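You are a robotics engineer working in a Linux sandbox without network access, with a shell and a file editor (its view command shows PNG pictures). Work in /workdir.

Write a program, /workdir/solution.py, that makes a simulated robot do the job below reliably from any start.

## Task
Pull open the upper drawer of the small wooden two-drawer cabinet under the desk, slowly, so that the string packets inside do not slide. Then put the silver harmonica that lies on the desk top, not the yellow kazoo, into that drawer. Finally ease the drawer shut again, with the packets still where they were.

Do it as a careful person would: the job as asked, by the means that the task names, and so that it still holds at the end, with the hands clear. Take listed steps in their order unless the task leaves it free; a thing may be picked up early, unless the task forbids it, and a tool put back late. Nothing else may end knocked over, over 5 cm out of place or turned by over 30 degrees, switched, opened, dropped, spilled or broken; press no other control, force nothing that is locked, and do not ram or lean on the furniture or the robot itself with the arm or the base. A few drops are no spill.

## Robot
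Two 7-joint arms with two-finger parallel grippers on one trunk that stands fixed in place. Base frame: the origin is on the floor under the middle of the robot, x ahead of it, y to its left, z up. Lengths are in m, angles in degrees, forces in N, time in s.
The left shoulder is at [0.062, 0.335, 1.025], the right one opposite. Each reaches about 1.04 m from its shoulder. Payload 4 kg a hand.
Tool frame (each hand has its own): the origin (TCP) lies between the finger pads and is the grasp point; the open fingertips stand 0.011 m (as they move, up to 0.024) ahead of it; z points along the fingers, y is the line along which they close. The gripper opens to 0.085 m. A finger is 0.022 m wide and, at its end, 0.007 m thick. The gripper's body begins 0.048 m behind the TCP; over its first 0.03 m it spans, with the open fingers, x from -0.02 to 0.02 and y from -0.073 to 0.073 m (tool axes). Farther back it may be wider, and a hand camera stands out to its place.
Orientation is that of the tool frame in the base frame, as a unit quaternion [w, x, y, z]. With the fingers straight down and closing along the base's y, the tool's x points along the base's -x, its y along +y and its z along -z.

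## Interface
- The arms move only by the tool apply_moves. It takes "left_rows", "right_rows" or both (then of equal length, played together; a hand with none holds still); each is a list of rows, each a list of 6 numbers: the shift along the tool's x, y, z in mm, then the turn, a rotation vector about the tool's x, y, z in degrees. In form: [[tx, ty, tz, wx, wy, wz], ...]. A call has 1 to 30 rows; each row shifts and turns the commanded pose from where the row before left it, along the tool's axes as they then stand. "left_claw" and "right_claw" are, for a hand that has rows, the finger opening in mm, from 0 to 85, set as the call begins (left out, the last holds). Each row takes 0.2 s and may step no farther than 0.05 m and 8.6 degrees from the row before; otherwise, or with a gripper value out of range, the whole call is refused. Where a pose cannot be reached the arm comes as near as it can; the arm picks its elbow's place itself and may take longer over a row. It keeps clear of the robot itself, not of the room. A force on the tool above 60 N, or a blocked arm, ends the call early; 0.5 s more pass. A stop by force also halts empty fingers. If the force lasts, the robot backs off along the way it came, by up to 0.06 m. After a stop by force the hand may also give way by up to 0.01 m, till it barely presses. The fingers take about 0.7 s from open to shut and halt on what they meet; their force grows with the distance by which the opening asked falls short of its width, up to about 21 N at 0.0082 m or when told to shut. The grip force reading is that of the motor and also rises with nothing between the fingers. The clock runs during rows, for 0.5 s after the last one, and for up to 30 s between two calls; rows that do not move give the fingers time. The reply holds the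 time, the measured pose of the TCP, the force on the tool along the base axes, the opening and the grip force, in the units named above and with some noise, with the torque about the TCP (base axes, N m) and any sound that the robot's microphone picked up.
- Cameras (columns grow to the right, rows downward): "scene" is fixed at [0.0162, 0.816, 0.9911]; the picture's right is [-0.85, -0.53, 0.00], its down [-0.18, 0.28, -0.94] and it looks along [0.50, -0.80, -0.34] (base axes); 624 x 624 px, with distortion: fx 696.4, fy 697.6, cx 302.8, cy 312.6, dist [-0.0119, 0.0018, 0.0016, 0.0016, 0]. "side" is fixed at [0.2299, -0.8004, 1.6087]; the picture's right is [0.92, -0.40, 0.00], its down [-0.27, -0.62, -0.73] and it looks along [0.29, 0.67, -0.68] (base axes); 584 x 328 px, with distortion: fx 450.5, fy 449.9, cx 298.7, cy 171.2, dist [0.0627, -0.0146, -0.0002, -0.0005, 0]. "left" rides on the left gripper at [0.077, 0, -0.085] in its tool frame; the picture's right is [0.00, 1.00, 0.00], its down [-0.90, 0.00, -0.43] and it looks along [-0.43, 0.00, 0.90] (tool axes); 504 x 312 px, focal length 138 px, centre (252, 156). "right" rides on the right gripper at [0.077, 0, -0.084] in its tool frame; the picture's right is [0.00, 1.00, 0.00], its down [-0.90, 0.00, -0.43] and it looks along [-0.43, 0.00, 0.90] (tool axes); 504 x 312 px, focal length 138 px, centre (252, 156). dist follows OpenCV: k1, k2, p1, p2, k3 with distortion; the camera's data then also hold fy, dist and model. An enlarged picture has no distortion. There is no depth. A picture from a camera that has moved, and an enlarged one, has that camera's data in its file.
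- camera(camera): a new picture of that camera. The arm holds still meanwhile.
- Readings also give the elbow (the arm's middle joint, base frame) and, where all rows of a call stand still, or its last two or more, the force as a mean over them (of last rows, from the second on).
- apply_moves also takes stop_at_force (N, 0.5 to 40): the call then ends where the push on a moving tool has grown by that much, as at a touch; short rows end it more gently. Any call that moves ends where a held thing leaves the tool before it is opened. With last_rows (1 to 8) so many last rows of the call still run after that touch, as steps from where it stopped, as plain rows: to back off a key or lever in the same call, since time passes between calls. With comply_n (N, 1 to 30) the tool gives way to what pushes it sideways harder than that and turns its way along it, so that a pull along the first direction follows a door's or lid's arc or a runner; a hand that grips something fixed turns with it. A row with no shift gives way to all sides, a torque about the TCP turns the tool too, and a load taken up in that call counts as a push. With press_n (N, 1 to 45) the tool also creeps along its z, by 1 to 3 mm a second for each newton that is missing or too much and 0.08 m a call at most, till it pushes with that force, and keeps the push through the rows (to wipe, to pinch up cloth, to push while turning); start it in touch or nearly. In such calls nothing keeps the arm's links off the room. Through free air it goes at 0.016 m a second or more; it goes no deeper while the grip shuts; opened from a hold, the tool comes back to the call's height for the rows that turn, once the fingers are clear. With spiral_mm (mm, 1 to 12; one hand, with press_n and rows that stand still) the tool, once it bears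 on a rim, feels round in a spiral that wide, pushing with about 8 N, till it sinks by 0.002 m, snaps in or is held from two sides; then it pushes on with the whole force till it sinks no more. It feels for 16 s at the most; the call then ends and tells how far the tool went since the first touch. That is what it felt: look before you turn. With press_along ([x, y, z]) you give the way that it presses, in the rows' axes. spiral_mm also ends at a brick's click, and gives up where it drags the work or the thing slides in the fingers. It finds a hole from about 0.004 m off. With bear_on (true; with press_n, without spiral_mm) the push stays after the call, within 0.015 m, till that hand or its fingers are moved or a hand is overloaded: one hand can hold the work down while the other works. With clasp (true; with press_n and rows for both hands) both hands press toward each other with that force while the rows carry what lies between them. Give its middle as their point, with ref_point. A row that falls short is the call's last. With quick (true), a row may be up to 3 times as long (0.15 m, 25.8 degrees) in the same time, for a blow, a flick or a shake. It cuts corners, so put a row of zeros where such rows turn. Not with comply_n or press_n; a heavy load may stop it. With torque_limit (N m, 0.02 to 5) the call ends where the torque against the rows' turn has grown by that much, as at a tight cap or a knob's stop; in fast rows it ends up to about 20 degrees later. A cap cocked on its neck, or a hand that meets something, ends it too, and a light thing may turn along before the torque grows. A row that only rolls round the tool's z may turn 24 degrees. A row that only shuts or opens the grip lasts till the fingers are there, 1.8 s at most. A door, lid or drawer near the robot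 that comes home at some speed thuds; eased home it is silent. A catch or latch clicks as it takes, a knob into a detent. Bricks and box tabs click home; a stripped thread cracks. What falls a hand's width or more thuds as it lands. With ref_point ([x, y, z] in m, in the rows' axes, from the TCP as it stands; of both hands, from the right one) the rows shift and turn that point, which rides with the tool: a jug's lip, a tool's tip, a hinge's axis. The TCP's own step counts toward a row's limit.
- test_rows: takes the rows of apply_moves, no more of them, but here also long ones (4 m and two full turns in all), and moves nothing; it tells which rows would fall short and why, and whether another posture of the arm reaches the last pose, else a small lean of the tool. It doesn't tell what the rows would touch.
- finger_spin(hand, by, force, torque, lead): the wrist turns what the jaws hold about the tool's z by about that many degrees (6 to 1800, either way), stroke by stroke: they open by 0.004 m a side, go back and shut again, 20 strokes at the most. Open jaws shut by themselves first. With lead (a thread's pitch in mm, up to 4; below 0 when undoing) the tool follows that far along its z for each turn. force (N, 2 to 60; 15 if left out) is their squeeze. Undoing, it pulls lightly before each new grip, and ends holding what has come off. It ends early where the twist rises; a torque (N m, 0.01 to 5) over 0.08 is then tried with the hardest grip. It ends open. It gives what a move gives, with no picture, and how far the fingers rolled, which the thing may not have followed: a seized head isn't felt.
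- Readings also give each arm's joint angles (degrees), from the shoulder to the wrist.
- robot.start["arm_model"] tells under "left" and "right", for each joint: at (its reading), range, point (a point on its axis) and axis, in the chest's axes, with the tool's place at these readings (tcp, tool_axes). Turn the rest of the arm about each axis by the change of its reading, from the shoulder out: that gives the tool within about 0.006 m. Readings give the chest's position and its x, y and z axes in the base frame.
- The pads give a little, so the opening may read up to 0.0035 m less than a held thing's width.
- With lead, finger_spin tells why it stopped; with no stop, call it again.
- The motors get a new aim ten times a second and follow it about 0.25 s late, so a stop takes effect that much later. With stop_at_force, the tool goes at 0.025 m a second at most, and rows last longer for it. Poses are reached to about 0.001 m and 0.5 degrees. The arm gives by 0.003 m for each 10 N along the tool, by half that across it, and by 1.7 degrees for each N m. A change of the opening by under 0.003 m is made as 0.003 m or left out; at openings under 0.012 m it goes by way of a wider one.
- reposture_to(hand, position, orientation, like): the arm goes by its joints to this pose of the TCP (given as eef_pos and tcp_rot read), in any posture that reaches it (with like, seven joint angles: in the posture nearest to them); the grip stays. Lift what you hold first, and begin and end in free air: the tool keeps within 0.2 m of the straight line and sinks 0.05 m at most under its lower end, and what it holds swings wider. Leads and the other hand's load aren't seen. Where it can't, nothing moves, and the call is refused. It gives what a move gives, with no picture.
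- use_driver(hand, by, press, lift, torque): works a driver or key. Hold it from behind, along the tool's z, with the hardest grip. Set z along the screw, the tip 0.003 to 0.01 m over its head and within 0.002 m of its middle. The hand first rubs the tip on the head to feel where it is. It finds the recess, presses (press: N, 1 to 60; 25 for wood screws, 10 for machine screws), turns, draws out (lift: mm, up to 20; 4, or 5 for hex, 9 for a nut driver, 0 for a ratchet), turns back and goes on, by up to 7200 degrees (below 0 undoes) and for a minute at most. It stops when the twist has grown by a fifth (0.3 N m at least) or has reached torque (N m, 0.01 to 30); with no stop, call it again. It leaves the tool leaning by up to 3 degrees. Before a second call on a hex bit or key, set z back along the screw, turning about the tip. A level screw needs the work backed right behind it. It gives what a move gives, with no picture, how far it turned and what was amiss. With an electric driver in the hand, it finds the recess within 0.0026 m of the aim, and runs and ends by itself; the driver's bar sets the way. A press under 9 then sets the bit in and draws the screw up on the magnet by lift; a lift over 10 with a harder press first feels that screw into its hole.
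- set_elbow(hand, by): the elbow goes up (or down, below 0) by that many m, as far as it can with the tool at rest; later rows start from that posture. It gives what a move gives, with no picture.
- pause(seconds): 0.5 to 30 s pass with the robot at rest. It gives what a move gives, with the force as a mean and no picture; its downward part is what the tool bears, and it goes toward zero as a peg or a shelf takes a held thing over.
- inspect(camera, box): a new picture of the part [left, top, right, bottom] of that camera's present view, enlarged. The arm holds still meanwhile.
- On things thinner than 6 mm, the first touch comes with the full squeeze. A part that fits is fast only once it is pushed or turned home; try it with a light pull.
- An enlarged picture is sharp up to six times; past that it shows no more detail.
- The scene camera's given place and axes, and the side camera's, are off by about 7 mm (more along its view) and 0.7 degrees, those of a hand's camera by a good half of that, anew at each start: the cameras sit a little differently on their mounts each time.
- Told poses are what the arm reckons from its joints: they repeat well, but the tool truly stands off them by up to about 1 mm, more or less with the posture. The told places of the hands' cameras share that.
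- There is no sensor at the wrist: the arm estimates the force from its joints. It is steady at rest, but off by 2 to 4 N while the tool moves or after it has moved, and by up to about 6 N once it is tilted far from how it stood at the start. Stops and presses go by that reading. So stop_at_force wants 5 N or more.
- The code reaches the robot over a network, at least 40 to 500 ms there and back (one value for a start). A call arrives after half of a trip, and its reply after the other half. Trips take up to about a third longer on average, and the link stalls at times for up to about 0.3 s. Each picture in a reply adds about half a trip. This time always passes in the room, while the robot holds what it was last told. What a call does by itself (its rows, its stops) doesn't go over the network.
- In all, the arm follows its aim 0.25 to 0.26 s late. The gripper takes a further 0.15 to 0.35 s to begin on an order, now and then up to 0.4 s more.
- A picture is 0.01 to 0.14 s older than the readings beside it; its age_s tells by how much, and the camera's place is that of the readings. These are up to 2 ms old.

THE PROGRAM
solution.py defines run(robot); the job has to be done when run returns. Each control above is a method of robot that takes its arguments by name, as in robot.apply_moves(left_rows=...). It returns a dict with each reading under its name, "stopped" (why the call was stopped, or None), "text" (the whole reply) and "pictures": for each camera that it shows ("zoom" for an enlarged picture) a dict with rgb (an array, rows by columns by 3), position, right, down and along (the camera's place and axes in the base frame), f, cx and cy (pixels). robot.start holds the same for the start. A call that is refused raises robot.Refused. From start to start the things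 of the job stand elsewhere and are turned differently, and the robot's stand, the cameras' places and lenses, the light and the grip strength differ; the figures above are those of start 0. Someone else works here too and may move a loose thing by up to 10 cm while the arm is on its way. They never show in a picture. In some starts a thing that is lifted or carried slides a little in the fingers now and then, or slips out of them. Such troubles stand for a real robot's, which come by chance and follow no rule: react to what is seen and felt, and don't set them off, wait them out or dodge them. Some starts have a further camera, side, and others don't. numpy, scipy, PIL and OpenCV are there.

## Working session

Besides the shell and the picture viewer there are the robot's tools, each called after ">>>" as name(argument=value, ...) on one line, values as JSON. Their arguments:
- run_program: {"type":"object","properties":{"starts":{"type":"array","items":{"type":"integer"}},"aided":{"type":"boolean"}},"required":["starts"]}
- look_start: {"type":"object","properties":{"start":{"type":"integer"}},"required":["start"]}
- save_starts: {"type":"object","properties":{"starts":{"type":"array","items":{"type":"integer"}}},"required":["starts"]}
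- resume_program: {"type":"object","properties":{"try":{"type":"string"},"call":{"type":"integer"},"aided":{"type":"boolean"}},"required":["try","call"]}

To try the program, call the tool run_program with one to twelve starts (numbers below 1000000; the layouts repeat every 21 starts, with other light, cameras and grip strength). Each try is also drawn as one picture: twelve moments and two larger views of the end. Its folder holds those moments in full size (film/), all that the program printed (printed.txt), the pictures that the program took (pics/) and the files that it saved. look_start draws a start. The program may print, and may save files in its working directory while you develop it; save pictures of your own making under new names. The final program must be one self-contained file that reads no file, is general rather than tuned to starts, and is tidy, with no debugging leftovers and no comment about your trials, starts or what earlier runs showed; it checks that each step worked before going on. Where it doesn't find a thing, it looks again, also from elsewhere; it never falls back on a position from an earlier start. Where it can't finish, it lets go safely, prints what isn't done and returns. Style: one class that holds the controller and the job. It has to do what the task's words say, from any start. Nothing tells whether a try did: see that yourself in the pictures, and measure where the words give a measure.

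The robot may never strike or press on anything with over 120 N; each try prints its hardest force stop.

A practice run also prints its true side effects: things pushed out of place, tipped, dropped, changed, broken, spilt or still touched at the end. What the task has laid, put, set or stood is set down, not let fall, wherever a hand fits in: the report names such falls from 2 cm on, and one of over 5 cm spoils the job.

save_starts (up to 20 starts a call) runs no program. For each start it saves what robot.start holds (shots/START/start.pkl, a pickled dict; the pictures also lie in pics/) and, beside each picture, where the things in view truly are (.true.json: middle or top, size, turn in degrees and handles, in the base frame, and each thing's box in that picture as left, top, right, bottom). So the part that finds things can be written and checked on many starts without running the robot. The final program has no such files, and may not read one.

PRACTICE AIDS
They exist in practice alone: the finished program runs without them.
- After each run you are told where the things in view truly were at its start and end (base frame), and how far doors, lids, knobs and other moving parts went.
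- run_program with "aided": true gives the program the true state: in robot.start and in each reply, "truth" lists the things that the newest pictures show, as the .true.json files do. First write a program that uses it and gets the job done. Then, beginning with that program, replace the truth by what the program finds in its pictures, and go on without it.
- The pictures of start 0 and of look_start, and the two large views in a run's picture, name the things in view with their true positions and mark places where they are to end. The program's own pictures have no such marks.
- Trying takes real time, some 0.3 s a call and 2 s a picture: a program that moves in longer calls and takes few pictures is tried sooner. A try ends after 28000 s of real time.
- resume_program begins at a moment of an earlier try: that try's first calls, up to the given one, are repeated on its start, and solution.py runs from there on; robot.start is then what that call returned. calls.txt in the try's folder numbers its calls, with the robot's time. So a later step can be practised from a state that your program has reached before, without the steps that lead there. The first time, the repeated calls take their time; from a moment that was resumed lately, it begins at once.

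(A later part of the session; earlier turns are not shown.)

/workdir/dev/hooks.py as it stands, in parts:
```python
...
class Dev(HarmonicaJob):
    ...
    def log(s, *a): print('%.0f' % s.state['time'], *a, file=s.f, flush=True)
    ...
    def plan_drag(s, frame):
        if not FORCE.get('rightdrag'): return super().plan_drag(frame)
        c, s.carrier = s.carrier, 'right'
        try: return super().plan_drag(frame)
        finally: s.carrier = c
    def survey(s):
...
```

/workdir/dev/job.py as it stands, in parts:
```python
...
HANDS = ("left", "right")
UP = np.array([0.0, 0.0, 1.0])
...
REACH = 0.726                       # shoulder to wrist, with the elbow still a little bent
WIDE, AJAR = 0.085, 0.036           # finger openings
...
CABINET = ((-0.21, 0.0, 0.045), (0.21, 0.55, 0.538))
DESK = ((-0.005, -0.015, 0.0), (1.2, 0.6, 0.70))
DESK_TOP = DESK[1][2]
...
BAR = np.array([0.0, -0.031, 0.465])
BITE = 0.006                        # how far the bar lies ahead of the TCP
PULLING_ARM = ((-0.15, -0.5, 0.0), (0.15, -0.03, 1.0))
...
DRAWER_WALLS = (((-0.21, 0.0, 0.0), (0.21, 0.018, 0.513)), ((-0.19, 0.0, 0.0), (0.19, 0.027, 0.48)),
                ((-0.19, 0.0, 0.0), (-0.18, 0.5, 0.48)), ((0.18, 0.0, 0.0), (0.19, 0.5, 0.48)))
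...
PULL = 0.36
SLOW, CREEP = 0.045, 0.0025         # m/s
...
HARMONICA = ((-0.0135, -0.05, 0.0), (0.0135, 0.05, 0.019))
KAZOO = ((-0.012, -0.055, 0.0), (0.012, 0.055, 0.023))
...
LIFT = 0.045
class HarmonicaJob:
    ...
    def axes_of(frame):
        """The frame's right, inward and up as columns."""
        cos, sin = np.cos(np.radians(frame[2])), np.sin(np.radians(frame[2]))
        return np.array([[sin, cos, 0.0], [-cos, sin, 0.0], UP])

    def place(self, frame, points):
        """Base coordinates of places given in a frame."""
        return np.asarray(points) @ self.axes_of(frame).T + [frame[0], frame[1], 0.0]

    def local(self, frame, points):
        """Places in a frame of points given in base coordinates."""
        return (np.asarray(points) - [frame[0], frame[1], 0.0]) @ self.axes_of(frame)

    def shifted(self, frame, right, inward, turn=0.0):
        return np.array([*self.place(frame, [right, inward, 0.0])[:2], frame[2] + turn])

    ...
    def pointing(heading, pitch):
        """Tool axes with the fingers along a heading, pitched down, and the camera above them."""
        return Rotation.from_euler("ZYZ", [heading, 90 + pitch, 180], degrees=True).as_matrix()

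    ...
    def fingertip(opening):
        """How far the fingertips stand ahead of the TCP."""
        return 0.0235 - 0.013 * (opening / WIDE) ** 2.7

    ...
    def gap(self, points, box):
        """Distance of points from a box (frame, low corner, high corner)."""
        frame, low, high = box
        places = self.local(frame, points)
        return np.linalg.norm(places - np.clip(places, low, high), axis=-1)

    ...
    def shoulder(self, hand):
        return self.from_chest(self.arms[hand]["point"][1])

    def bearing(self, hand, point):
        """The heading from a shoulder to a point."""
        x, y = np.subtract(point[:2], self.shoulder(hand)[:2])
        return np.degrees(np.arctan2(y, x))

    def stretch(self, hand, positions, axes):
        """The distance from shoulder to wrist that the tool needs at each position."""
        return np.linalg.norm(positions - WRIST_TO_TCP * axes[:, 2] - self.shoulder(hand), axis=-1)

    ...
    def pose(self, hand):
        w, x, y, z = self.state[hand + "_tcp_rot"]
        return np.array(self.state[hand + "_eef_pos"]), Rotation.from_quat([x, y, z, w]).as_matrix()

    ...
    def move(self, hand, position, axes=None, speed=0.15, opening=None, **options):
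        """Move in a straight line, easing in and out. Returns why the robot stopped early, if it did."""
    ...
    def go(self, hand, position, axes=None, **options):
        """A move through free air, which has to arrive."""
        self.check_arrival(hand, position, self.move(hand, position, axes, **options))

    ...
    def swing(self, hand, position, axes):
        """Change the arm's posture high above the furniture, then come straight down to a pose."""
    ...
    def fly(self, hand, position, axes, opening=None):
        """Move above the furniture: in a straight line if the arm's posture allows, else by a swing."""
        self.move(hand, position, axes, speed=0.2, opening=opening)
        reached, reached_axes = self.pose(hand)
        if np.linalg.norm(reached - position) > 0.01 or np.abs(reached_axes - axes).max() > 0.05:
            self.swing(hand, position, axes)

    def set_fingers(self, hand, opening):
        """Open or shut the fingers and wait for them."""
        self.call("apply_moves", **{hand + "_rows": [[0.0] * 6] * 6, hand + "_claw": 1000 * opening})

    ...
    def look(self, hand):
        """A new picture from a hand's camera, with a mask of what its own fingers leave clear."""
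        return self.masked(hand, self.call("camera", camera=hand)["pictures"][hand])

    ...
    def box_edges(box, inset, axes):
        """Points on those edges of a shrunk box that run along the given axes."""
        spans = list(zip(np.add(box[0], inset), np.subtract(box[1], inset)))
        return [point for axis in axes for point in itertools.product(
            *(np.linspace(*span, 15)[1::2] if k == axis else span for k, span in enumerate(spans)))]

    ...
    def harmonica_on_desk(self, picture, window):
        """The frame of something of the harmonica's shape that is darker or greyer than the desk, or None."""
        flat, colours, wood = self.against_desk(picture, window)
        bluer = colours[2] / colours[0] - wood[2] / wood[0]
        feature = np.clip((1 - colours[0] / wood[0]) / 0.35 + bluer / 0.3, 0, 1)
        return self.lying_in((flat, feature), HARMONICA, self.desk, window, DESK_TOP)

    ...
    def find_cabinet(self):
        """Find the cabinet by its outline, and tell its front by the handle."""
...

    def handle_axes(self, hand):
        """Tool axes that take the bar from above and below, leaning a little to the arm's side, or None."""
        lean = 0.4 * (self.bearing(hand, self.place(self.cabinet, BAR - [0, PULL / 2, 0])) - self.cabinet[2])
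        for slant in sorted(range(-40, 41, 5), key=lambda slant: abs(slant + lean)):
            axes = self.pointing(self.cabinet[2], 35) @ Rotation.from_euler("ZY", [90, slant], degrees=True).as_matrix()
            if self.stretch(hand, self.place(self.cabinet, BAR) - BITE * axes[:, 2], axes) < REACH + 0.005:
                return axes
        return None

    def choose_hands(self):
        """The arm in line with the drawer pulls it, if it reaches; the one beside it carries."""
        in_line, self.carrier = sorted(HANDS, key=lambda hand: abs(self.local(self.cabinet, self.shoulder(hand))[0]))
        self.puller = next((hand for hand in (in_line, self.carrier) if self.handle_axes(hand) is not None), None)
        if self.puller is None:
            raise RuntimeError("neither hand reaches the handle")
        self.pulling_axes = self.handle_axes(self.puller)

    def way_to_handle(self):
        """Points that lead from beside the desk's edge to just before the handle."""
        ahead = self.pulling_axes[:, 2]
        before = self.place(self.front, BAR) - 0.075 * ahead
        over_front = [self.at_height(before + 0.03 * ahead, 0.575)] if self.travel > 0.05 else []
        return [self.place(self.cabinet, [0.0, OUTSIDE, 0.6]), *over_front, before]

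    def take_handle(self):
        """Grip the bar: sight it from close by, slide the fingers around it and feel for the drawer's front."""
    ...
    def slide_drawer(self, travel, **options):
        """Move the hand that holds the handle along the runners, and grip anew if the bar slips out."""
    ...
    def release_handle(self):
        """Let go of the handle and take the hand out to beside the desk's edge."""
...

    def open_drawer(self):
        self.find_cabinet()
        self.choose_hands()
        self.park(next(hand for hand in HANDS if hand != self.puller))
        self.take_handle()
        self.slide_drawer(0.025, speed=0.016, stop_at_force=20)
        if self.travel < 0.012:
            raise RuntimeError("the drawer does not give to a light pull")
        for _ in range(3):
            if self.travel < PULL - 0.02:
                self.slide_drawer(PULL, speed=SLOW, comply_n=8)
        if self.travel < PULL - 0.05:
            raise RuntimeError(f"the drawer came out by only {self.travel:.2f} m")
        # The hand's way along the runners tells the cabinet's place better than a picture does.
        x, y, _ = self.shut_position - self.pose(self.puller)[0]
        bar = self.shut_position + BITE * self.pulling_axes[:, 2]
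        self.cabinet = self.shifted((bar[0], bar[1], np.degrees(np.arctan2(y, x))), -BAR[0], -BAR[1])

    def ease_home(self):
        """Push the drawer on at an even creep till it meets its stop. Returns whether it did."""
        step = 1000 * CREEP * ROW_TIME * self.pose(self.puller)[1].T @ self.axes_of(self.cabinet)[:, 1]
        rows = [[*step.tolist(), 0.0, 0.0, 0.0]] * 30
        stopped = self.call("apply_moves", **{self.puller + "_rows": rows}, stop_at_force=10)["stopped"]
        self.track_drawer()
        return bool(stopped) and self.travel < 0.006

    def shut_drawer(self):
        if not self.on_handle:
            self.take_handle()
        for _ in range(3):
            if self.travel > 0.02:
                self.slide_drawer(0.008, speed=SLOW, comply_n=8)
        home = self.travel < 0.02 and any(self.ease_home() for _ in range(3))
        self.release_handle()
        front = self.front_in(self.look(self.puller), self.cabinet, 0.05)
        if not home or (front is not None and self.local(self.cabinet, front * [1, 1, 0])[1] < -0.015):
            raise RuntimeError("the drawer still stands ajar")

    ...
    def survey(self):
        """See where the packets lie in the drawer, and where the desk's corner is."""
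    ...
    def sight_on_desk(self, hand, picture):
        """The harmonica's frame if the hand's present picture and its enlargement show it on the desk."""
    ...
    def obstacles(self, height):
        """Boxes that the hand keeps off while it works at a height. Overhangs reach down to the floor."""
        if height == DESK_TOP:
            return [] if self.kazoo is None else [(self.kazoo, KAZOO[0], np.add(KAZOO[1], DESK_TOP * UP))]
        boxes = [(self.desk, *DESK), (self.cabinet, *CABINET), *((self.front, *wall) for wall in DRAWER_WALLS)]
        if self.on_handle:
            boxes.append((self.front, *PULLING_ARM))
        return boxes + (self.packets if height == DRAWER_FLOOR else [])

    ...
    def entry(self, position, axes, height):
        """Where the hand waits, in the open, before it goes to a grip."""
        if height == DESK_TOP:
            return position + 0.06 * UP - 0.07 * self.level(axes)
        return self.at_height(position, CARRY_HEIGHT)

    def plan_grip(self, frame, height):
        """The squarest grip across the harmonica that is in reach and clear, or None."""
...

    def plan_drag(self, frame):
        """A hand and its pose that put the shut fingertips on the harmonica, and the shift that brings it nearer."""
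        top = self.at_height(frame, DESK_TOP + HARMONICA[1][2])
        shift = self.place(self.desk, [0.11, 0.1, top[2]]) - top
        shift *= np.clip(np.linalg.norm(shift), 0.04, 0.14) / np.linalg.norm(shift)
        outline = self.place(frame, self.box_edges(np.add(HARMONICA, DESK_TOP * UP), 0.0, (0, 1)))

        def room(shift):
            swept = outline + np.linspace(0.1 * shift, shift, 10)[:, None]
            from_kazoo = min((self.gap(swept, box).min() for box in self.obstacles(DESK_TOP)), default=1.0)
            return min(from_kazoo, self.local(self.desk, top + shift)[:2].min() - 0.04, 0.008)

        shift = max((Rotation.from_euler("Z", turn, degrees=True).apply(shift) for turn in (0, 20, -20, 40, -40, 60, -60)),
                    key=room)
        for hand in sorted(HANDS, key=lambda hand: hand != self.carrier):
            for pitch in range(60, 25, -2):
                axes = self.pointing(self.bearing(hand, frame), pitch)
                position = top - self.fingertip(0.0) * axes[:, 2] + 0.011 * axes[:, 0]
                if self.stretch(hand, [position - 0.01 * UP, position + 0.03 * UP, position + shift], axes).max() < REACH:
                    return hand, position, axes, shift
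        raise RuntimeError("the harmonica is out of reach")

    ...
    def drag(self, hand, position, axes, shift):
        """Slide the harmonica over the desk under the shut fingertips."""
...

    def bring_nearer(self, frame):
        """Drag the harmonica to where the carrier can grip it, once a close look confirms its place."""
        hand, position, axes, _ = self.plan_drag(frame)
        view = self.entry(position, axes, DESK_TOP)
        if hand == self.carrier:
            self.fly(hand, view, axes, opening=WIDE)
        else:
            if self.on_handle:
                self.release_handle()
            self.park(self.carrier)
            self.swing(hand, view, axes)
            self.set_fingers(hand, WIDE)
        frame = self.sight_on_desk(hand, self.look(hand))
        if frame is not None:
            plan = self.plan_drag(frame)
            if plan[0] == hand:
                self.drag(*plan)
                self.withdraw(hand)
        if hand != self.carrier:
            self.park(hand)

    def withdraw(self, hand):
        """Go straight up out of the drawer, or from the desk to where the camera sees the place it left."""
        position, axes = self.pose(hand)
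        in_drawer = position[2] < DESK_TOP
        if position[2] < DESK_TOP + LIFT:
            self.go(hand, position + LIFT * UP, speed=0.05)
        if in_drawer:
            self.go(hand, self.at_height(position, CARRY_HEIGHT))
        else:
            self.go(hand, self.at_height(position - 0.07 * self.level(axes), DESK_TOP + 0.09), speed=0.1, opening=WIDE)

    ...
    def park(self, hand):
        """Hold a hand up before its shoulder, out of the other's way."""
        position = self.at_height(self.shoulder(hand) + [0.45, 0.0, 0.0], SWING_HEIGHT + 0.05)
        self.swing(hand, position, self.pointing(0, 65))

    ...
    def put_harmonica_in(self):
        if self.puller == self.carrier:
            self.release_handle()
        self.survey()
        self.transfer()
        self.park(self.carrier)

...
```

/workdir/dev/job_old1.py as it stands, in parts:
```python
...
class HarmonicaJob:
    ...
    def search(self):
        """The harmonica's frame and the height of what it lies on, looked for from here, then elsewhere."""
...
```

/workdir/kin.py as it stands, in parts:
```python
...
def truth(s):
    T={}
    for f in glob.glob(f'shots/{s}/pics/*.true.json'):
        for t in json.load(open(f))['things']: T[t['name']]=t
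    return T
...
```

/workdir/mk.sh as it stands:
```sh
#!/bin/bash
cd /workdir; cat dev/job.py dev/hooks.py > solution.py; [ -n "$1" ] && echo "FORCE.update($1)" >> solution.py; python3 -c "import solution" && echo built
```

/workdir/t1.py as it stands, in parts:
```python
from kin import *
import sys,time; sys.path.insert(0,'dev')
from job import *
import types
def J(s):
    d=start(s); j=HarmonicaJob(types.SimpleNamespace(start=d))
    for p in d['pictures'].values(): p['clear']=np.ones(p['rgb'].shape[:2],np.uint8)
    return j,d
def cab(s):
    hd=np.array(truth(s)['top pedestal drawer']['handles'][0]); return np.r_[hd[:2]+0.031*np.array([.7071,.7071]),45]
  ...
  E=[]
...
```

```bash
cd /workdir; cut -c1-190 runs/024_start3/log.txt; echo; cut -c1-190 runs/024_start4/log.txt; cat > t19.py <<'E'
from t1 import *
for s in range(21):
    j,d=J(s); j.cabinet=cab(s); o=[]
    for h in HANDS:
        a=j.handle_axes(h)
        o.append((h[0],np.round(j.local(j.cabinet,j.shoulder(h))[:2],2).tolist(), None if a is None else round(float(j.stretch(h,j.place(j.cabinet,BAR)-BITE*a[:,2],a)),3), None if a is None else round(float(np.degrees(np.arcsin(j.axes_of(j.cabinet)[:,0]@a[:,2]))))))
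    print(s,np.round(j.cabinet,3),o)
print(d['arm_model']['left']['range'])
E
python3 t19.py
```

```text
0  see cabinets_in pic -1 [0.83, 0.74, 0.37, 0.35]  err [ 2. -4.] 0.7
0  see front_in pic 0 [0.77]  err [ 2. -2.] 0.7
9 R park swung at 260 -478 950 miss 0 F -2 3 0 w85 q -3 11 -3 120 0 24 1 e 0 -74 143 
25 L take_handle  at -1 -199 599 miss 2 F -2 1 -1 w85 q 61 84 1 102 -68 -61 63 e -13 -43 106 
25 L take_handle swung at -1 -199 599 miss 2 F -2 1 -1 w85 q 61 84 1 102 -68 -61 63 e -13 -43 106 
28 L take_handle  at -38 -83 503 miss 1 F -2 2 0 w36 q 50 99 9 96 -51 -62 51 e -12 -36 95 
28  see front_in pic 1 [0.85] [-9. -1.] err [-7. -3.] 0.7
30 L take_handle  at -32 -64 488 miss 0 F -2 1 0 w36 q 48 101 10 93 -50 -60 51 e -12 -34 94 
34 L take_handle  at -12 -37 468 miss 1 F -2 2 0 w36 q 46 103 12 86 -49 -56 53 e -12 -32 92 
35 L take_handle  at -12 -33 468 miss 16 F -3 1 1 w36 q 45 104 13 86 -48 -56 53 e -12 -32 92 STOP the force on the tool changed by as much
36 L take_handle  at -12 -35 468 miss 1 F 0 1 1 w36 q 45 103 12 86 -48 -56 53 e -12 -32 92 
39 L take_handle fingers at -11 -35 470 miss 0 F 0 4 2 w10 q 45 103 12 87 -48 -56 52 e -12 -32 92 
42 L slide_drawer  at -12 -58 470 miss 2 F 2 4 4 w10 q 48 103 11 87 -51 -57 54 e -12 -34 92 
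53 L slide_drawer  at -14 -293 470 miss 102 F -4 0 0 w10 q 55 107 -25 78 -62 -84 78 e -13 -39 90 STOP the arm was blocked (hand on something o
55 L slide_drawer fingers at -14 -292 470 miss 0 F -3 0 0 w10 q 55 107 -25 78 -61 -84 78 e -13 -39 90 
56 L slide_drawer  at -14 -297 470 miss 98 F -4 -1 0 w10 q 51 109 -31 78 -56 -89 81 e -13 -36 89 STOP the arm was blocked (hand on something o
58 L slide_drawer fingers at -15 -297 470 miss 0 F -3 -1 0 w10 q 51 109 -31 78 -56 -89 81 e -13 -36 89 
60 L slide_drawer  at -15 -306 470 miss 89 F -4 -1 -1 w10 q 48 112 -38 76 -50 -95 86 e -14 -34 86 STOP the arm was blocked (hand on something o
62 L slide_drawer fingers at -15 -306 470 miss 0 F -4 -2 -1 w10 q 48 112 -38 76 -50 -95 86 e -14 -34 86 
64 L let_go fingers at -15 -304 470 miss 0 F -3 0 -1 w36 q 48 112 -38 77 -50 -95 85 e -14 -34 86 
66 L let_go  at -19 -312 476 miss 35 F -1 2 0 w36 q 40 120 -53 78 -34 -106 96 e -16 -29 81 

0  see cabinets_in pic -1 [0.75, 0.64, 0.36, 0.32]  err [ 3. -2.] 0.7
0  see front_in pic 0 [0.81]  err [5. 3.] 0.7
9 R park swung at 207 -582 950 miss 0 F -1 1 1 w85 q -1 11 0 120 0 24 1 e -6 -84 143 
19 L take_handle  at 1 -200 599 miss 1 F 3 -1 1 w85 q 45 84 1 95 -55 -59 71 e -17 -42 106 
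19 L take_handle swung at 1 -200 599 miss 1 F 3 -1 1 w85 q 45 84 1 95 -55 -59 71 e -17 -42 106 
22 L take_handle  at -37 -85 502 miss 0 F 1 -3 2 w36 q 33 98 7 85 -40 -57 62 e -18 -34 96 
22  see front_in pic 1 [0.87] [-11.   1.] err [-6.  4.] 0.7
24 L take_handle  at -34 -63 488 miss 0 F 1 -2 1 w36 q 31 100 9 81 -39 -55 63 e -18 -33 95 
28 L take_handle  at -15 -37 469 miss 3 F 0 -1 0 w36 q 30 103 10 72 -40 -50 66 e -19 -31 93 STOP the force on the tool changed by as much
29 L take_handle  at -15 -37 470 miss 23 F -1 -2 -1 w36 q 30 102 10 73 -40 -50 66 e -19 -31 93 STOP the force on the tool changed by as much
30 L take_handle  at -15 -40 470 miss 0 F 2 -1 -1 w36 q 30 102 10 73 -39 -50 65 e -19 -31 93 
33 L take_handle fingers at -15 -40 470 miss 0 F 3 1 0 w10 q 30 102 10 73 -39 -51 65 e -19 -31 93 
36 L slide_drawer  at -16 -63 470 miss 2 F 5 3 -1 w10 q 32 102 9 75 -42 -52 65 e -18 -33 93 
51 L slide_drawer  at -20 -400 470 miss 4 F 2 7 4 w10 q 63 103 -11 71 -75 -68 80 e -19 -55 93 
53 L release_handle fingers at -3 -396 470 miss 0 F 4 -1 1 w36 q 63 103 -11 71 -75 -68 80 e -18 -55 93 
58 L release_handle  at -15 -423 489 miss 12 F 3 -1 -1 w36 q 42 116 -52 74 -38 -100 98 e -19 -40 84 
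59 L release_handle  at -15 -423 489 miss 87 F 3 -1 -1 w36 q 42 116 -52 74 -38 -100 98 e -19 -40 84 
0 [ 0.656  0.191 45.   ] [('l', [-0.52, -0.32], 0.546, 30), ('r', [-0.05, -0.79], 0.632, 0)]
1 [ 0.762  0.227 45.   ] [('l', [-0.57, -0.42], 0.603, 30), ('r', [-0.1, -0.89], 0.718, 5)]
2 [ 0.727  0.262 45.   ] [('l', [-0.52, -0.42], 0.575, 25), ('r', [-0.05, -0.89], 0.715, 0)]
3 [ 0.656  0.191 45.   ] [('l', [-0.52, -0.32], 0.547, 30), ('r', [-0.05, -0.79], 0.633, 0)]
4 [ 0.762  0.227 45.   ] [('l', [-0.57, -0.42], 0.604, 30), ('r', [-0.1, -0.89], 0.719, 5)]
5 [ 0.727  0.262 45.   ] [('l', [-0.52, -0.42], 0.576, 25), ('r', [-0.05, -0.89], 0.715, 0)]
6 [ 0.692  0.156 45.   ] [('l', [-0.58, -0.32], 0.584, 30), ('r', [-0.1, -0.8], 0.638, 5)]
7 [ 0.656  0.191 45.   ] [('l', [-0.53, -0.32], 0.55, 30), ('r', [-0.05, -0.79], 0.633, 0)]
8 [ 0.656  0.191 45.   ] [('l', [-0.52, -0.32], 0.547, 30), ('r', [-0.05, -0.79], 0.632, 0)]
9 [ 0.692  0.156 45.   ] [('l', [-0.57, -0.32], 0.584, 30), ('r', [-0.1, -0.79], 0.637, 5)]
10 [ 0.798  0.191 45.   ] [('l', [-0.63, -0.42], 0.639, 30), ('r', [-0.15, -0.89], 0.725, 5)]
11 [ 0.762  0.156 45.   ] [('l', [-0.62, -0.37], 0.628, 30), ('r', [-0.15, -0.84], 0.685, 5)]
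12 [ 0.762  0.156 45.   ] [('l', [-0.62, -0.37], 0.627, 30), ('r', [-0.15, -0.84], 0.684, 5)]
13 [ 0.762  0.227 45.   ] [('l', [-0.57, -0.42], 0.6, 30), ('r', [-0.1, -0.89], 0.718, 5)]
14 [ 0.762  0.227 45.   ] [('l', [-0.57, -0.42], 0.6, 30), ('r', [-0.1, -0.89], 0.718, 5)]
15 [ 0.692  0.156 45.   ] [('l', [-0.58, -0.32], 0.585, 30), ('r', [-0.1, -0.79], 0.637, 5)]
16 [ 0.762  0.226 45.   ] [('l', [-0.57, -0.42], 0.6, 30), ('r', [-0.1, -0.89], 0.717, 5)]
17 [ 0.727  0.191 45.   ] [('l', [-0.58, -0.37], 0.592, 30), ('r', [-0.1, -0.84], 0.676, 5)]
18 [ 0.656  0.191 45.   ] [('l', [-0.52, -0.32], 0.546, 30), ('r', [-0.05, -0.79], 0.632, 0)]
19 [ 0.727  0.121 45.   ] [('l', [-0.62, -0.32], 0.62, 30), ('r', [-0.15, -0.8], 0.645, 5)]
20 [ 0.727  0.191 45.   ] [('l', [-0.57, -0.37], 0.591, 30), ('r', [-0.1, -0.84], 0.678, 5)]
[[-175.0, 175.0], [-126.0, 126.0], [-175.0, 175.0], [2.0, 145.0], [-175.0, 175.0], [-117.0, 117.0], [-175.0, 175.0]]
```

```bash
cd /workdir; python3 - <<'E'
s=open('dev/job.py').read()
old=s[s.index("    def handle_axes"):s.index("    def way_to_handle")]
new='''    def choose_hands(self):
        """The arm in line with the drawer pulls it, and the one beside it carries.

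        The puller takes the bar from above and below, leaning a little to its arm's
        side, or as far as its reach asks.
        """
        self.puller, self.carrier = sorted(HANDS, key=lambda hand: abs(self.local(self.cabinet, self.shoulder(hand))[0]))
        bar = self.place(self.cabinet, BAR)
        lean = 0.4 * (self.bearing(self.puller, self.place(self.cabinet, BAR - [0, PULL / 2, 0])) - self.cabinet[2])
        choices = (self.pointing(self.cabinet[2], 35) @ Rotation.from_euler("ZY", [90, slant], degrees=True).as_matrix()
                   for slant in sorted(range(-40, 41, 5), key=lambda slant: abs(slant + lean)))
        self.pulling_axes = min(
            choices, key=lambda axes: max(self.stretch(self.puller, bar - BITE * axes[:, 2], axes), REACH + 0.005))

'''
s=s.replace(old,new)
s=s.replace("        self.park(next(hand for hand in HANDS if hand != self.puller))\n","        self.park(self.carrier)\n")
s=s.replace("""        if self.puller == self.carrier:
            self.release_handle()
""","")
open('dev/job.py','w').write(s)
h=open('dev/hooks.py').read()
h=h[:h.index("    def choose_hands")]+h[h.index("    def plan_drag"):]
open('dev/hooks.py','w').write(h)
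E
./mk.sh "rightdrag=1"
```

```text
built
```

>>> run_program(starts=[2,6], aided=true)

```text
start 2: the program ran to its end; ended at 241 s after 85 calls; force stops 0; side effects: none; picture: runs/025_start2/film.png
truly, at the start (base frame, m): top pedestal drawer middle [0.857, 0.392, 0.411], slid to 0.0 (shut 0.0, open 0.38); harmonica middle [0.952, -0.052, 0.709], turned -33.0 degrees
truly, at the end (base frame, m): top pedestal drawer middle [0.857, 0.392, 0.411], slid to -0.0 (shut 0.0, open 0.38); harmonica middle [0.827, 0.35, 0.387], turned -45.0 degrees; string packet middle [0.849, 0.496, 0.393], turned -45.0 degrees; string packet middle [0.941, 0.404, 0.393], turned -43.0 degrees; string packet middle [0.941, 0.588, 0.393], turned -47.0 degrees; string packet middle [1.033, 0.496, 0.393], turned -47.0 degrees; drawer lock thumb turn middle [0.854, 0.136, 0.495], turned to -0.0 degrees (shut 0.0, open 90.0)
truly, parts that move: top pedestal drawer slides from 0 (shut) to 380 (open) mm: 0 at the start, 0 to 359.4 on the way, -0 at the end; drawer lock thumb turn turns from 0 (shut) to 90 (open) degrees: -0 at the start, -0 to -0 on the way, -0 at the end; bottom pedestal drawer slides from 0 (shut) to 380 (open) mm: 0 at the start, 0 to 0 on the way, 0 at the end
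The harmonica lies in the drawer and the drawer is shut.
t=241 ['drag right']

start 6: the program ran to its end; ended at 73 s after 26 calls; force stops 0; side effects: none; picture: runs/025_start6/film.png
truly, at the start (base frame, m): top pedestal drawer middle [0.822, 0.286, 0.411], slid to 0.0 (shut 0.0, open 0.38); harmonica middle [0.948, 0.006, 0.709], turned -98.0 degrees
truly, at the end (base frame, m): top pedestal drawer middle [0.567, 0.031, 0.411], slid to 0.3605 (shut 0.0, open 0.38); harmonica middle [0.948, 0.006, 0.709], turned -98.0 degrees; pedestal top top [0.593, 0.057, 0.378], turned -45.0 degrees; string packet middle [0.503, -0.009, 0.393], turned -45.0 degrees; string packet middle [0.595, -0.101, 0.393], turned -43.0 degrees; string packet middle [0.595, 0.083, 0.393], turned -47.0 degrees; string packet middle [0.687, -0.009, 0.393], turned -47.0 degrees; drawer lock thumb turn middle [0.564, -0.225, 0.495], turned to -0.0 degrees (shut 0.0, open 90.0); string packet middle [0.595, 0.083, 0.387], turned -44.0 degrees; string packet middle [0.595, 0.083, 0.381], turned -42.0 degrees; string packet middle [0.687, -0.009, 0.387], turned -45.0 degrees; kazoo middle [0.986, -0.081, 0.711], turned -45.0 degrees
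truly, parts that move: top pedestal drawer slides from 0 (shut) to 380 (open) mm: 0 at the start, 0 to 360.5 on the way, 360.5 at the end; drawer lock thumb turn turns from 0 (shut) to 90 (open) degrees: -0 at the start, -0 to -0 on the way, -0 at the end; bottom pedestal drawer slides from 0 (shut) to 380 (open) mm: 0 at the start, 0 to 0 on the way, 0 at the end
Not done: put the harmonica in it, shut the drawer (the right hand ended 0.096 m short of its goal (out of reach)).
t=73 []
```

```bash
cd /workdir; tail -n +12 runs/025_start6/log.txt | cut -c1-150; echo; grep -E "^[0-9]+ R" runs/025_start2/log.txt | tail -n +10 | cut -c1-130
```

```text
37 R take_handle fingers at -13 -44 471 miss 0 F 1 1 1 w10 q 35 100 -2 63 5 -38 -86 e -4 -39 95 
41 R slide_drawer  at -14 -65 471 miss 4 F 6 7 0 w10 q 34 100 -2 68 6 -42 -85 e -4 -39 95 
55 R slide_drawer  at -20 -404 471 miss 6 F 0 12 1 w10 q 22 113 2 115 14 -101 -75 e 4 -45 86 
58 L survey swung at -120 -200 899 miss 1 F 2 1 0 w85 q 24 19 0 122 -30 18 48 e -44 -27 142 
60 L look_into_drawer  at -121 -200 773 miss 1 F 1 0 0 w85 q 6 41 -24 127 -33 -11 57 e -36 -15 134 
64 L look_over_desk  at 1 -61 899 miss 2 F 0 0 0 w85 q 13 33 -10 110 -44 -6 47 e -38 -20 137 
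64  see desk_in pic 4 [0.58] [ 44. -85.] 
64  packets [array([-0.068,  0.058,  0.176,  0.302])] travel 0.3604974292129574 cabinet [ 0.686  0.158 45.011]
64  see harmonica_on_desk pic 5 [0.56, 0.35, 0.25] [288.  81.] err [-0.  6.] -2 true [293.  77. 709.] -98 tilt 0
64  see kazoo_in pic 6 [0.66, 0.66, 0.3] [381.  46.] err [2. 2.] 1 true [381.  43. 711.] -45 tilt 0
64  see harmonica_on_desk pic 6 [0.53, 0.22, 0.21] [287.  80.] err [-2.  6.] -2 true [293.  77. 709.] -98 tilt 0
64  plan None
68 R release_handle fingers at 0 -397 472 miss 0 F 3 3 -1 w36 q 22 113 2 115 14 -102 -75 e 5 -44 86 
72 R release_handle  at 3 -409 478 miss 32 F 3 4 0 w36 q -20 120 -18 116 35 -82 -29 e 23 -64 81 
73 R release_handle  at 2 -410 481 miss 96 F 4 3 1 w36 q -22 120 -19 117 35 -81 -27 e 24 -66 81 

58 R slide_drawer  at -2 -402 470 miss 3 F -1 8 0 w10 q 34 105 1 106 10 -85 -85 e 2 -50 91 
73 R release_handle fingers at 0 -396 470 miss 0 F 1 -1 -2 w36 q 34 105 2 106 11 -85 -85 e 3 -50 91 
76 R release_handle  at 5 -433 494 miss 5 F 2 0 -2 w36 q 32 105 2 114 12 -93 -84 e 4 -50 91 
78 R release_handle  at 0 -427 575 miss 0 F 2 0 -3 w36 q 32 94 2 126 12 -95 -83 e 4 -49 99 
82 R release_handle  at 0 -200 600 miss 0 F 2 0 -1 w36 q 37 81 -1 94 8 -50 -90 e 1 -48 109 
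91 R bring_nearer  at 0 -200 901 miss 1 F 5 0 -2 w36 q 34 41 -6 107 10 -22 -92 e 0 -63 134 
98 R bring_nearer  at 344 -134 803 miss 1 F -1 -2 -1 w36 q 17 65 0 57 0 16 1 e 13 -56 120 
98 R bring_nearer swung at 344 -134 803 miss 1 F -1 -2 -1 w36 q 17 65 0 57 0 16 1 e 13 -56 120 
101 R bring_nearer fingers at 344 -134 803 miss 0 F 0 -2 -1 w85 q 17 65 0 57 0 16 1 e 13 -56 120 
104 R drag  at 376 -71 769 miss 2 F 2 0 -1 w0 q 17 81 0 26 -1 31 1 e 14 -53 109 
108 R drag  at 377 -71 744 miss 12 F 2 0 -1 w0 q 17 84 0 25 -1 29 1 e 14 -53 107 STOP the force on the tool changed by as much
109 R drag  at 377 -70 744 miss 1 F 0 -1 3 w0 q 17 84 0 26 -1 28 1 e 14 -53 107 
116 R drag  at 247 -26 744 miss 3 F 4 -3 7 w0 q 31 81 10 32 1 25 -15 e 5 -49 109 
118 R withdraw  at 244 -28 777 miss 12 F 2 -1 -3 w0 q 30 78 9 33 0 28 -14 e 5 -50 111 
120 R withdraw  at 215 -89 790 miss 1 F 1 0 -3 w85 q 34 66 11 60 1 13 -16 e 2 -52 119 
122 R park  at 215 -88 900 miss 1 F 2 -1 -2 w85 q 33 57 9 57 2 25 -14 e 2 -55 125 
126 R park swung at 269 -576 950 miss 1 F 0 0 -3 w85 q 1 11 2 120 -3 24 4 e 0 -84 143 
193 R take_handle  at 0 -202 599 miss 2 F 3 0 -3 w85 q 38 81 1 95 9 -51 -93 e 0 -48 109 
193 R take_handle swung at 0 -202 599 miss 2 F 3 0 -3 w85 q 38 81 1 95 9 -51 -93 e 0 -48 109 
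197 R take_handle  at 1 -426 577 miss 2 F 2 0 -2 w36 q 35 94 4 126 11 -94 -86 e 2 -48 99 
199 R take_handle  at 1 -452 508 miss 0 F 1 -1 -2 w36 q 34 105 4 118 11 -98 -86 e 3 -50 91 
201 R take_handle  at -1 -427 491 miss 1 F 2 0 -2 w36 q 34 104 3 113 10 -92 -86 e 2 -49 91 
204 R take_handle  at -1 -395 469 miss 1 F 1 -2 -2 w36 q 35 105 2 106 9 -85 -87 e 2 -49 91 
207 R take_handle  at -1 -376 468 miss 2 F -1 -3 -1 w36 q 35 104 2 104 9 -82 -87 e 2 -49 92 
208 R take_handle  at -1 -376 468 miss 3 F 2 -1 -3 w36 q 35 104 2 104 10 -82 -87 e 2 -49 92 
211 R take_handle fingers at -1 -377 468 miss 0 F 2 0 -2 w10 q 35 104 2 103 10 -82 -87 e 2 -49 92 
226 R slide_drawer  at -1 -44 467 miss 0 F -1 -2 -4 w10 q 37 109 -8 32 19 -15 -95 e 0 -50 88 
234 R release_handle fingers at 0 -33 468 miss 0 F 0 -3 -2 w36 q 37 111 -11 27 22 -12 -97 e 0 -51 87 
237 R release_handle  at 0 -71 496 miss 2 F 1 1 -3 w36 q 37 101 -5 50 12 -25 -91 e 0 -49 94 
241 R release_handle  at 0 -200 600 miss 1 F 0 1 -3 w36 q 36 81 -3 94 8 -50 -87 e 2 -49 109 
```

```bash
cd /workdir; grep -h "withdraw" runs/01[37]_start[26]/log.txt | cut -c1-80 | head; python3 - <<'E'
s=open('dev/job.py').read()
old=s[s.index("    def open_drawer"):s.index("    def ease_home")]
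new='''    def pull_out(self):
        for _ in range(3):
            if self.travel < PULL - 0.02:
                self.slide_drawer(PULL, speed=SLOW, comply_n=8)
        if self.travel < PULL - 0.05:
            raise RuntimeError(f"the drawer came out by only {self.travel:.2f} m")

    def open_drawer(self):
        self.find_cabinet()
        self.choose_hands()
        self.park(self.carrier)
        self.take_handle()
        self.slide_drawer(0.025, speed=0.016, stop_at_force=20)
        if self.travel < 0.012:
            raise RuntimeError("the drawer does not give to a light pull")
        self.pull_out()
        # The hand's way along the runners tells the cabinet's place better than a picture does.
        x, y, _ = self.shut_position - self.pose(self.puller)[0]
        bar = self.shut_position + BITE * self.pulling_axes[:, 2]
        self.cabinet = self.shifted((bar[0], bar[1], np.degrees(np.arctan2(y, x))), -BAR[0], -BAR[1])

'''
s=s.replace(old,new)
s=s.replace('''        if not self.on_handle:
            self.take_handle()
        for _ in range(3):
            if self.travel > 0.02:''','''        for _ in range(3):
            if self.travel > 0.02:''')
s=s.replace('''        boxes = [(self.desk, *DESK), (self.cabinet, *CABINET), *((self.front, *wall) for wall in DRAWER_WALLS)]
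        if self.on_handle:
            boxes.append((self.front, *PULLING_ARM))
''','''        boxes = [(self.desk, *DESK), (self.cabinet, *CABINET), *((self.front, *box) for box in (*DRAWER_WALLS, PULLING_ARM))]
''')
old=s[s.index("    def bring_nearer"):s.index("    def withdraw")]
new='''    def bring_nearer(self, frame):
        """Drag the harmonica to where the carrier can grip it, once a close look confirms its place.

        If only the puller reaches it, that hand first eases the drawer in a little, to
        have room to draw back from the handle, and pulls it out again afterwards.
        """
        hand, position, axes, _ = self.plan_drag(frame)
        view = self.entry(position, axes, DESK_TOP)
        if hand == self.carrier:
            self.fly(hand, view, axes, opening=WIDE)
        else:
            self.park(self.carrier)
            self.slide_drawer(PULL - 0.09, speed=SLOW, comply_n=8)
            self.release_handle()
            self.swing(hand, view, axes)
            self.set_fingers(hand, WIDE)
        for _ in range(3):
            frame = self.sight_on_desk(hand, self.look(hand))
            plan = None if frame is None else self.plan_drag(frame)
            if plan is None or plan[0] != hand:
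                break
            self.drag(*plan)
            self.withdraw(hand)
            if hand == self.carrier:
                break
        if hand == self.puller:
            self.take_handle()
            self.pull_out()
            self.survey()

'''
s=s.replace(old,new)
s=s.replace("            self.go(hand, position + LIFT * UP, speed=0.05)\n        if in_drawer","            self.move(hand, position + LIFT * UP, speed=0.05)\n        if in_drawer")
open('dev/job.py','w').write(s)
E
cat > t20.py <<'E'
from t1 import *
import collections
rng=np.random.default_rng(0)
for s in range(21):
    j,d=J(s); j.cabinet=c=cab(s); j.choose_hands(); j.desk=j.shifted(c,0.036,-0.091); j.travel=.36
    j.kazoo=j.shifted(c,0.378,0.043,-90)
    t=truth(s)['harmonica']; f0=np.r_[t['centre'][:2],t['yaw']]
    C=collections.Counter()
    for k in range(24):
        a=k*15; f=f0+[0.085*np.cos(np.radians(a)),0.085*np.sin(np.radians(a)),rng.uniform(-15,15)]
        l=j.local(j.desk,f*[1,1,0])
        if l[0]<0.03 or l[1]<0.03-0.08*l[0] or j.gap(j.place(f,j.box_edges(HARMONICA,0,(0,1))),(j.kazoo,*KAZOO)).min()<0.003: continue
        if j.plan_grip(f,DESK_TOP) is not None: C['grip']+=1
        else:
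            try: C[j.plan_drag(f)[0]]+=1
            except RuntimeError: C['none']+=1
    print(s,np.round(j.local(c,f0*[1,1,0])[:2],2),j.plan_grip(f0,DESK_TOP) is not None,dict(C))
E
time python3 t20.py
```

```text
89 L withdraw  at 234 -26 783 miss 5 F -2 -1 2 w0 q 2 70 -27 66 -71 -9 97 e -24 
91 L withdraw  at 171 -52 791 miss 1 F -2 0 3 w85 q -10 69 -45 83 -47 -23 85 e -
134 L withdraw  at -6 -229 452 miss 1 F -1 0 0 w36 q -15 103 -38 94 -5 -32 78 e 
139 L withdraw  at -5 -229 775 miss 1 F -2 0 1 w36 q -13 53 -40 118 -34 -17 75 e
85 L withdraw  at 155 15 782 miss 7 F 0 1 2 w0 q 18 60 -4 77 -47 -3 50 e -25 -16
87 L withdraw  at 94 -14 791 miss 1 F 2 1 0 w85 q 9 55 -17 93 -38 -16 48 e -29 -
132 L withdraw  at -121 -154 452 miss 1 F 0 1 0 w36 q 73 111 64 65 -57 58 -100 e
136 L withdraw  at -122 -154 775 miss 0 F 2 0 0 w36 q 80 80 78 89 -43 69 -80 e -
0 [0.31 0.08] False {'none': 2, 'left': 3, 'grip': 11}
1 [0.17 0.08] True {'left': 6, 'grip': 18}
2 [ 0.38 -0.06] False {'none': 2, 'left': 1, 'grip': 4, 'right': 3}
3 [ 0.17 -0.02] True {'grip': 16}
4 [ 0.18 -0.04] True {'grip': 15}
5 [0.13 0.06] True {'grip': 19}
6 [0.29 0.08] False {'none': 4, 'left': 10, 'grip': 4}
7 [0.22 0.05] True {'grip': 21}
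8 [0.26 0.12] True {'left': 8, 'grip': 12}
9 [0.22 0.03] True {'left': 11, 'grip': 13}
10 [ 0.1  -0.06] True {'grip': 8}
11 [ 0.11 -0.01] True {'grip': 8, 'left': 4}
12 [0.11 0.05] True {'grip': 15}
13 [ 0.08 -0.  ] True {'grip': 10}
14 [ 0.16 -0.03] True {'grip': 16}
15 [0.23 0.16] True {'none': 5, 'left': 7, 'grip': 12}
16 [0.13 0.02] True {'grip': 18}
17 [0.11 0.  ] True {'grip': 8, 'left': 4}
18 [0.06 0.19] True {'grip': 11}
19 [0.11 0.06] True {'grip': 15}
20 [ 0.2  -0.07] True {'grip': 12}
real	0m6.827s
user	0m6.513s
sys	0m0.213s
```

```bash
cd /workdir; python3 - <<'E'
s=open('dev/job.py').read()
old=s[s.index("        for _ in range(3):\n            frame = self.sight_on_desk(hand"):s.index("        if hand == self.puller:\n            self.take_handle()")]
new='''        frame = self.sight_on_desk(hand, self.look(hand))
        if frame is not None:
            plan = self.plan_drag(frame)
            if plan[0] == hand:
                self.drag(*plan)
                self.withdraw(hand)
'''
s=s.replace(old,new)
old=s[s.index("        for hand in sorted(HANDS, key=lambda hand: hand != self.carrier):"):s.index('        raise RuntimeError("the harmonica is out of reach")')]
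new='''        for hand, along, pitch in itertools.product(
                (self.carrier, self.puller), (0.0, 0.018, -0.018, 0.035, -0.035), range(60, 25, -2)):
            axes = self.pointing(self.bearing(hand, frame), pitch)
            position = self.place(frame, [0.0, along, top[2]]) - self.fingertip(0.0) * axes[:, 2] + 0.011 * axes[:, 0]
            if self.stretch(hand, [position - 0.01 * UP, position + 0.03 * UP, position + shift], axes).max() < REACH:
                return hand, position, axes, shift
'''
s=s.replace(old,new)
open('dev/job.py','w').write(s)
E
python3 t20.py | grep -E "none|right"
python3 - <<'E'
import glob,re,numpy as np
for f in sorted(glob.glob('/workdir/runs/*/log.txt')):
    P=[];st=False
    for l in open(f):
        m=re.search(r'^(\d+) +see harmonica_on_desk.*true \[ *(-?\d+)\. +(-?\d+)\. +(\d+)\.\] (-?\d+)',l)
        if ' drag ' in l or ' lift ' in l: P.append(None)
        if m: P.append(np.array(list(map(int,m.groups()))))
    for a,b in zip(P,P[1:]):
        if a is not None and b is not None and np.hypot(*(a-b)[1:3])>15: print(f.split('/')[-2],a,b,round(np.hypot(*(a-b)[1:3])))
E
```

```text
2 [ 0.38 -0.06] False {'right': 5, 'left': 1, 'grip': 4}
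6 [0.29 0.08] False {'none': 4, 'left': 10, 'grip': 4}
15 [0.23 0.16] True {'none': 2, 'left': 10, 'grip': 12}
017_start10 [ 71  96 -62 709 153] [ 89 165 -49 709 150] 70
017_start16 [ 82 135  16 709 -73] [ 96 146 -40 709 -73] 57
017_start5 [ 69 131  60 709  28] [ 86 111 -14 709  27] 77
022_start13 [ 67  78   0 709  26] [ 72 150 -12 709  25] 73
022_start17 [  72  109    2  709 -108] [  82  163  -13  709 -106] 56
023_start12 [ 65 105  44 709 145] [ 69 131 -21 709 144] 70
023_start14 [ 67 167 -31 709 -33] [ 70 140  24 709 -29] 61
```

```bash
cd /workdir; python3 - <<'E'
h=open('dev/hooks.py').read()
h=h.replace("""        c, s.carrier = s.carrier, 'right'
        try: return super().plan_drag(frame)
        finally: s.carrier = c""","""        if any('drag' in n for n in s.notes): return super().plan_drag(frame)
        c, s.carrier = s.carrier, 'right'
        try: return super().plan_drag(frame)
        finally: s.carrier = c""")
open('dev/hooks.py','w').write(h)
E
./mk.sh "rightdrag=1"
```

```text
built
```

>>> run_program(starts=[6,0,2], aided=true)

```text
start 6: the program ran to its end; ended at 162 s after 64 calls; force stops 0; side effects: none; picture: runs/026_start6/film.png
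truly, at the start (base frame, m): top pedestal drawer middle [0.822, 0.286, 0.411], slid to 0.0 (shut 0.0, open 0.38); harmonica middle [0.948, 0.006, 0.709], turned -98.0 degrees
truly, at the end (base frame, m): top pedestal drawer middle [0.567, 0.031, 0.411], slid to 0.3609 (shut 0.0, open 0.38); harmonica middle [1.021, 0.023, 0.709], turned -94.0 degrees; pedestal top top [0.593, 0.057, 0.378], turned -45.0 degrees; string packet middle [0.595, 0.083, 0.393], turned -47.0 degrees; string packet middle [0.687, -0.009, 0.393], turned -47.0 degrees; drawer lock thumb turn middle [0.564, -0.225, 0.495], turned to -0.0 degrees (shut 0.0, open 90.0); kazoo middle [0.986, -0.081, 0.711], turned -45.0 degrees; string packet middle [0.595, 0.083, 0.387], turned -44.0 degrees; string packet middle [0.595, 0.083, 0.381], turned -42.0 degrees; string packet middle [0.687, -0.009, 0.387], turned -45.0 degrees; hard drive middle [0.937, 0.435, 0.561], turned -41.0 degrees; monitor speaker middle [1.185, 0.357, 1.024], turned -39.0 degrees
truly, parts that move: top pedestal drawer slides from 0 (shut) to 380 (open) mm: 0 at the start, 0 to 360.9 on the way, 360.9 at the end; drawer lock thumb turn turns from 0 (shut) to 90 (open) degrees: -0 at the start, -0 to -0 on the way, -0 at the end; bottom pedestal drawer slides from 0 (shut) to 380 (open) mm: 0 at the start, 0 to 0 on the way, 0 at the end
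Not done: put the harmonica in it, shut the drawer (the harmonica is out of reach).
t=162 ['drag right']

start 0: the program ran to its end; ended at 163 s after 54 calls; force stops 0; side effects: none; picture: runs/026_start0/film.png
truly, at the start (base frame, m): top pedestal drawer middle [0.786, 0.322, 0.411], slid to 0.0 (shut 0.0, open 0.38); harmonica middle [0.934, 0.029, 0.709], turned -159.0 degrees; kazoo middle [0.951, -0.046, 0.711], turned -45.0 degrees
truly, at the end (base frame, m): top pedestal drawer middle [0.786, 0.322, 0.411], slid to -0.0 (shut 0.0, open 0.38); harmonica middle [0.765, 0.271, 0.387], turned 136.0 degrees; string packet middle [0.779, 0.426, 0.393], turned -45.0 degrees; string packet middle [0.871, 0.334, 0.393], turned -43.0 degrees; string packet middle [0.871, 0.518, 0.393], turned -47.0 degrees; string packet middle [0.963, 0.426, 0.393], turned -47.0 degrees; drawer lock thumb turn middle [0.784, 0.065, 0.495], turned to -0.0 degrees (shut 0.0, open 90.0)
truly, parts that move: top pedestal drawer slides from 0 (shut) to 380 (open) mm: 0 at the start, 0 to 360.3 on the way, -0 at the end; drawer lock thumb turn turns from 0 (shut) to 90 (open) degrees: -0 at the start, -0 to -0 on the way, -0 at the end; bottom pedestal drawer slides from 0 (shut) to 380 (open) mm: 0 at the start, 0 to 0 on the way, 0 at the end
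The harmonica lies in the drawer and the drawer is shut.
t=163 []

start 2: the program ran to its end; ended at 255 s after 92 calls; force stops 0; side effects: none; picture: runs/026_start2/film.png
truly, at the start (base frame, m): top pedestal drawer middle [0.857, 0.392, 0.411], slid to 0.0 (shut 0.0, open 0.38); harmonica middle [0.952, -0.052, 0.709], turned -33.0 degrees
truly, at the end (base frame, m): top pedestal drawer middle [0.857, 0.392, 0.411], slid to -0.0 (shut 0.0, open 0.38); harmonica middle [0.823, 0.355, 0.387], turned -45.0 degrees; string packet middle [0.849, 0.496, 0.393], turned -45.0 degrees; string packet middle [0.941, 0.404, 0.393], turned -43.0 degrees; string packet middle [0.941, 0.588, 0.393], turned -47.0 degrees; string packet middle [1.033, 0.496, 0.393], turned -47.0 degrees; drawer lock thumb turn middle [0.854, 0.136, 0.495], turned to -0.0 degrees (shut 0.0, open 90.0)
truly, parts that move: top pedestal drawer slides from 0 (shut) to 380 (open) mm: 0 at the start, 0 to 360.7 on the way, -0 at the end; drawer lock thumb turn turns from 0 (shut) to 90 (open) degrees: -0 at the start, -0 to -0 on the way, -0 at the end; bottom pedestal drawer slides from 0 (shut) to 380 (open) mm: 0 at the start, 0 to 0 on the way, 0 at the end
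The harmonica lies in the drawer and the drawer is shut.
t=255 ['drag right']
```

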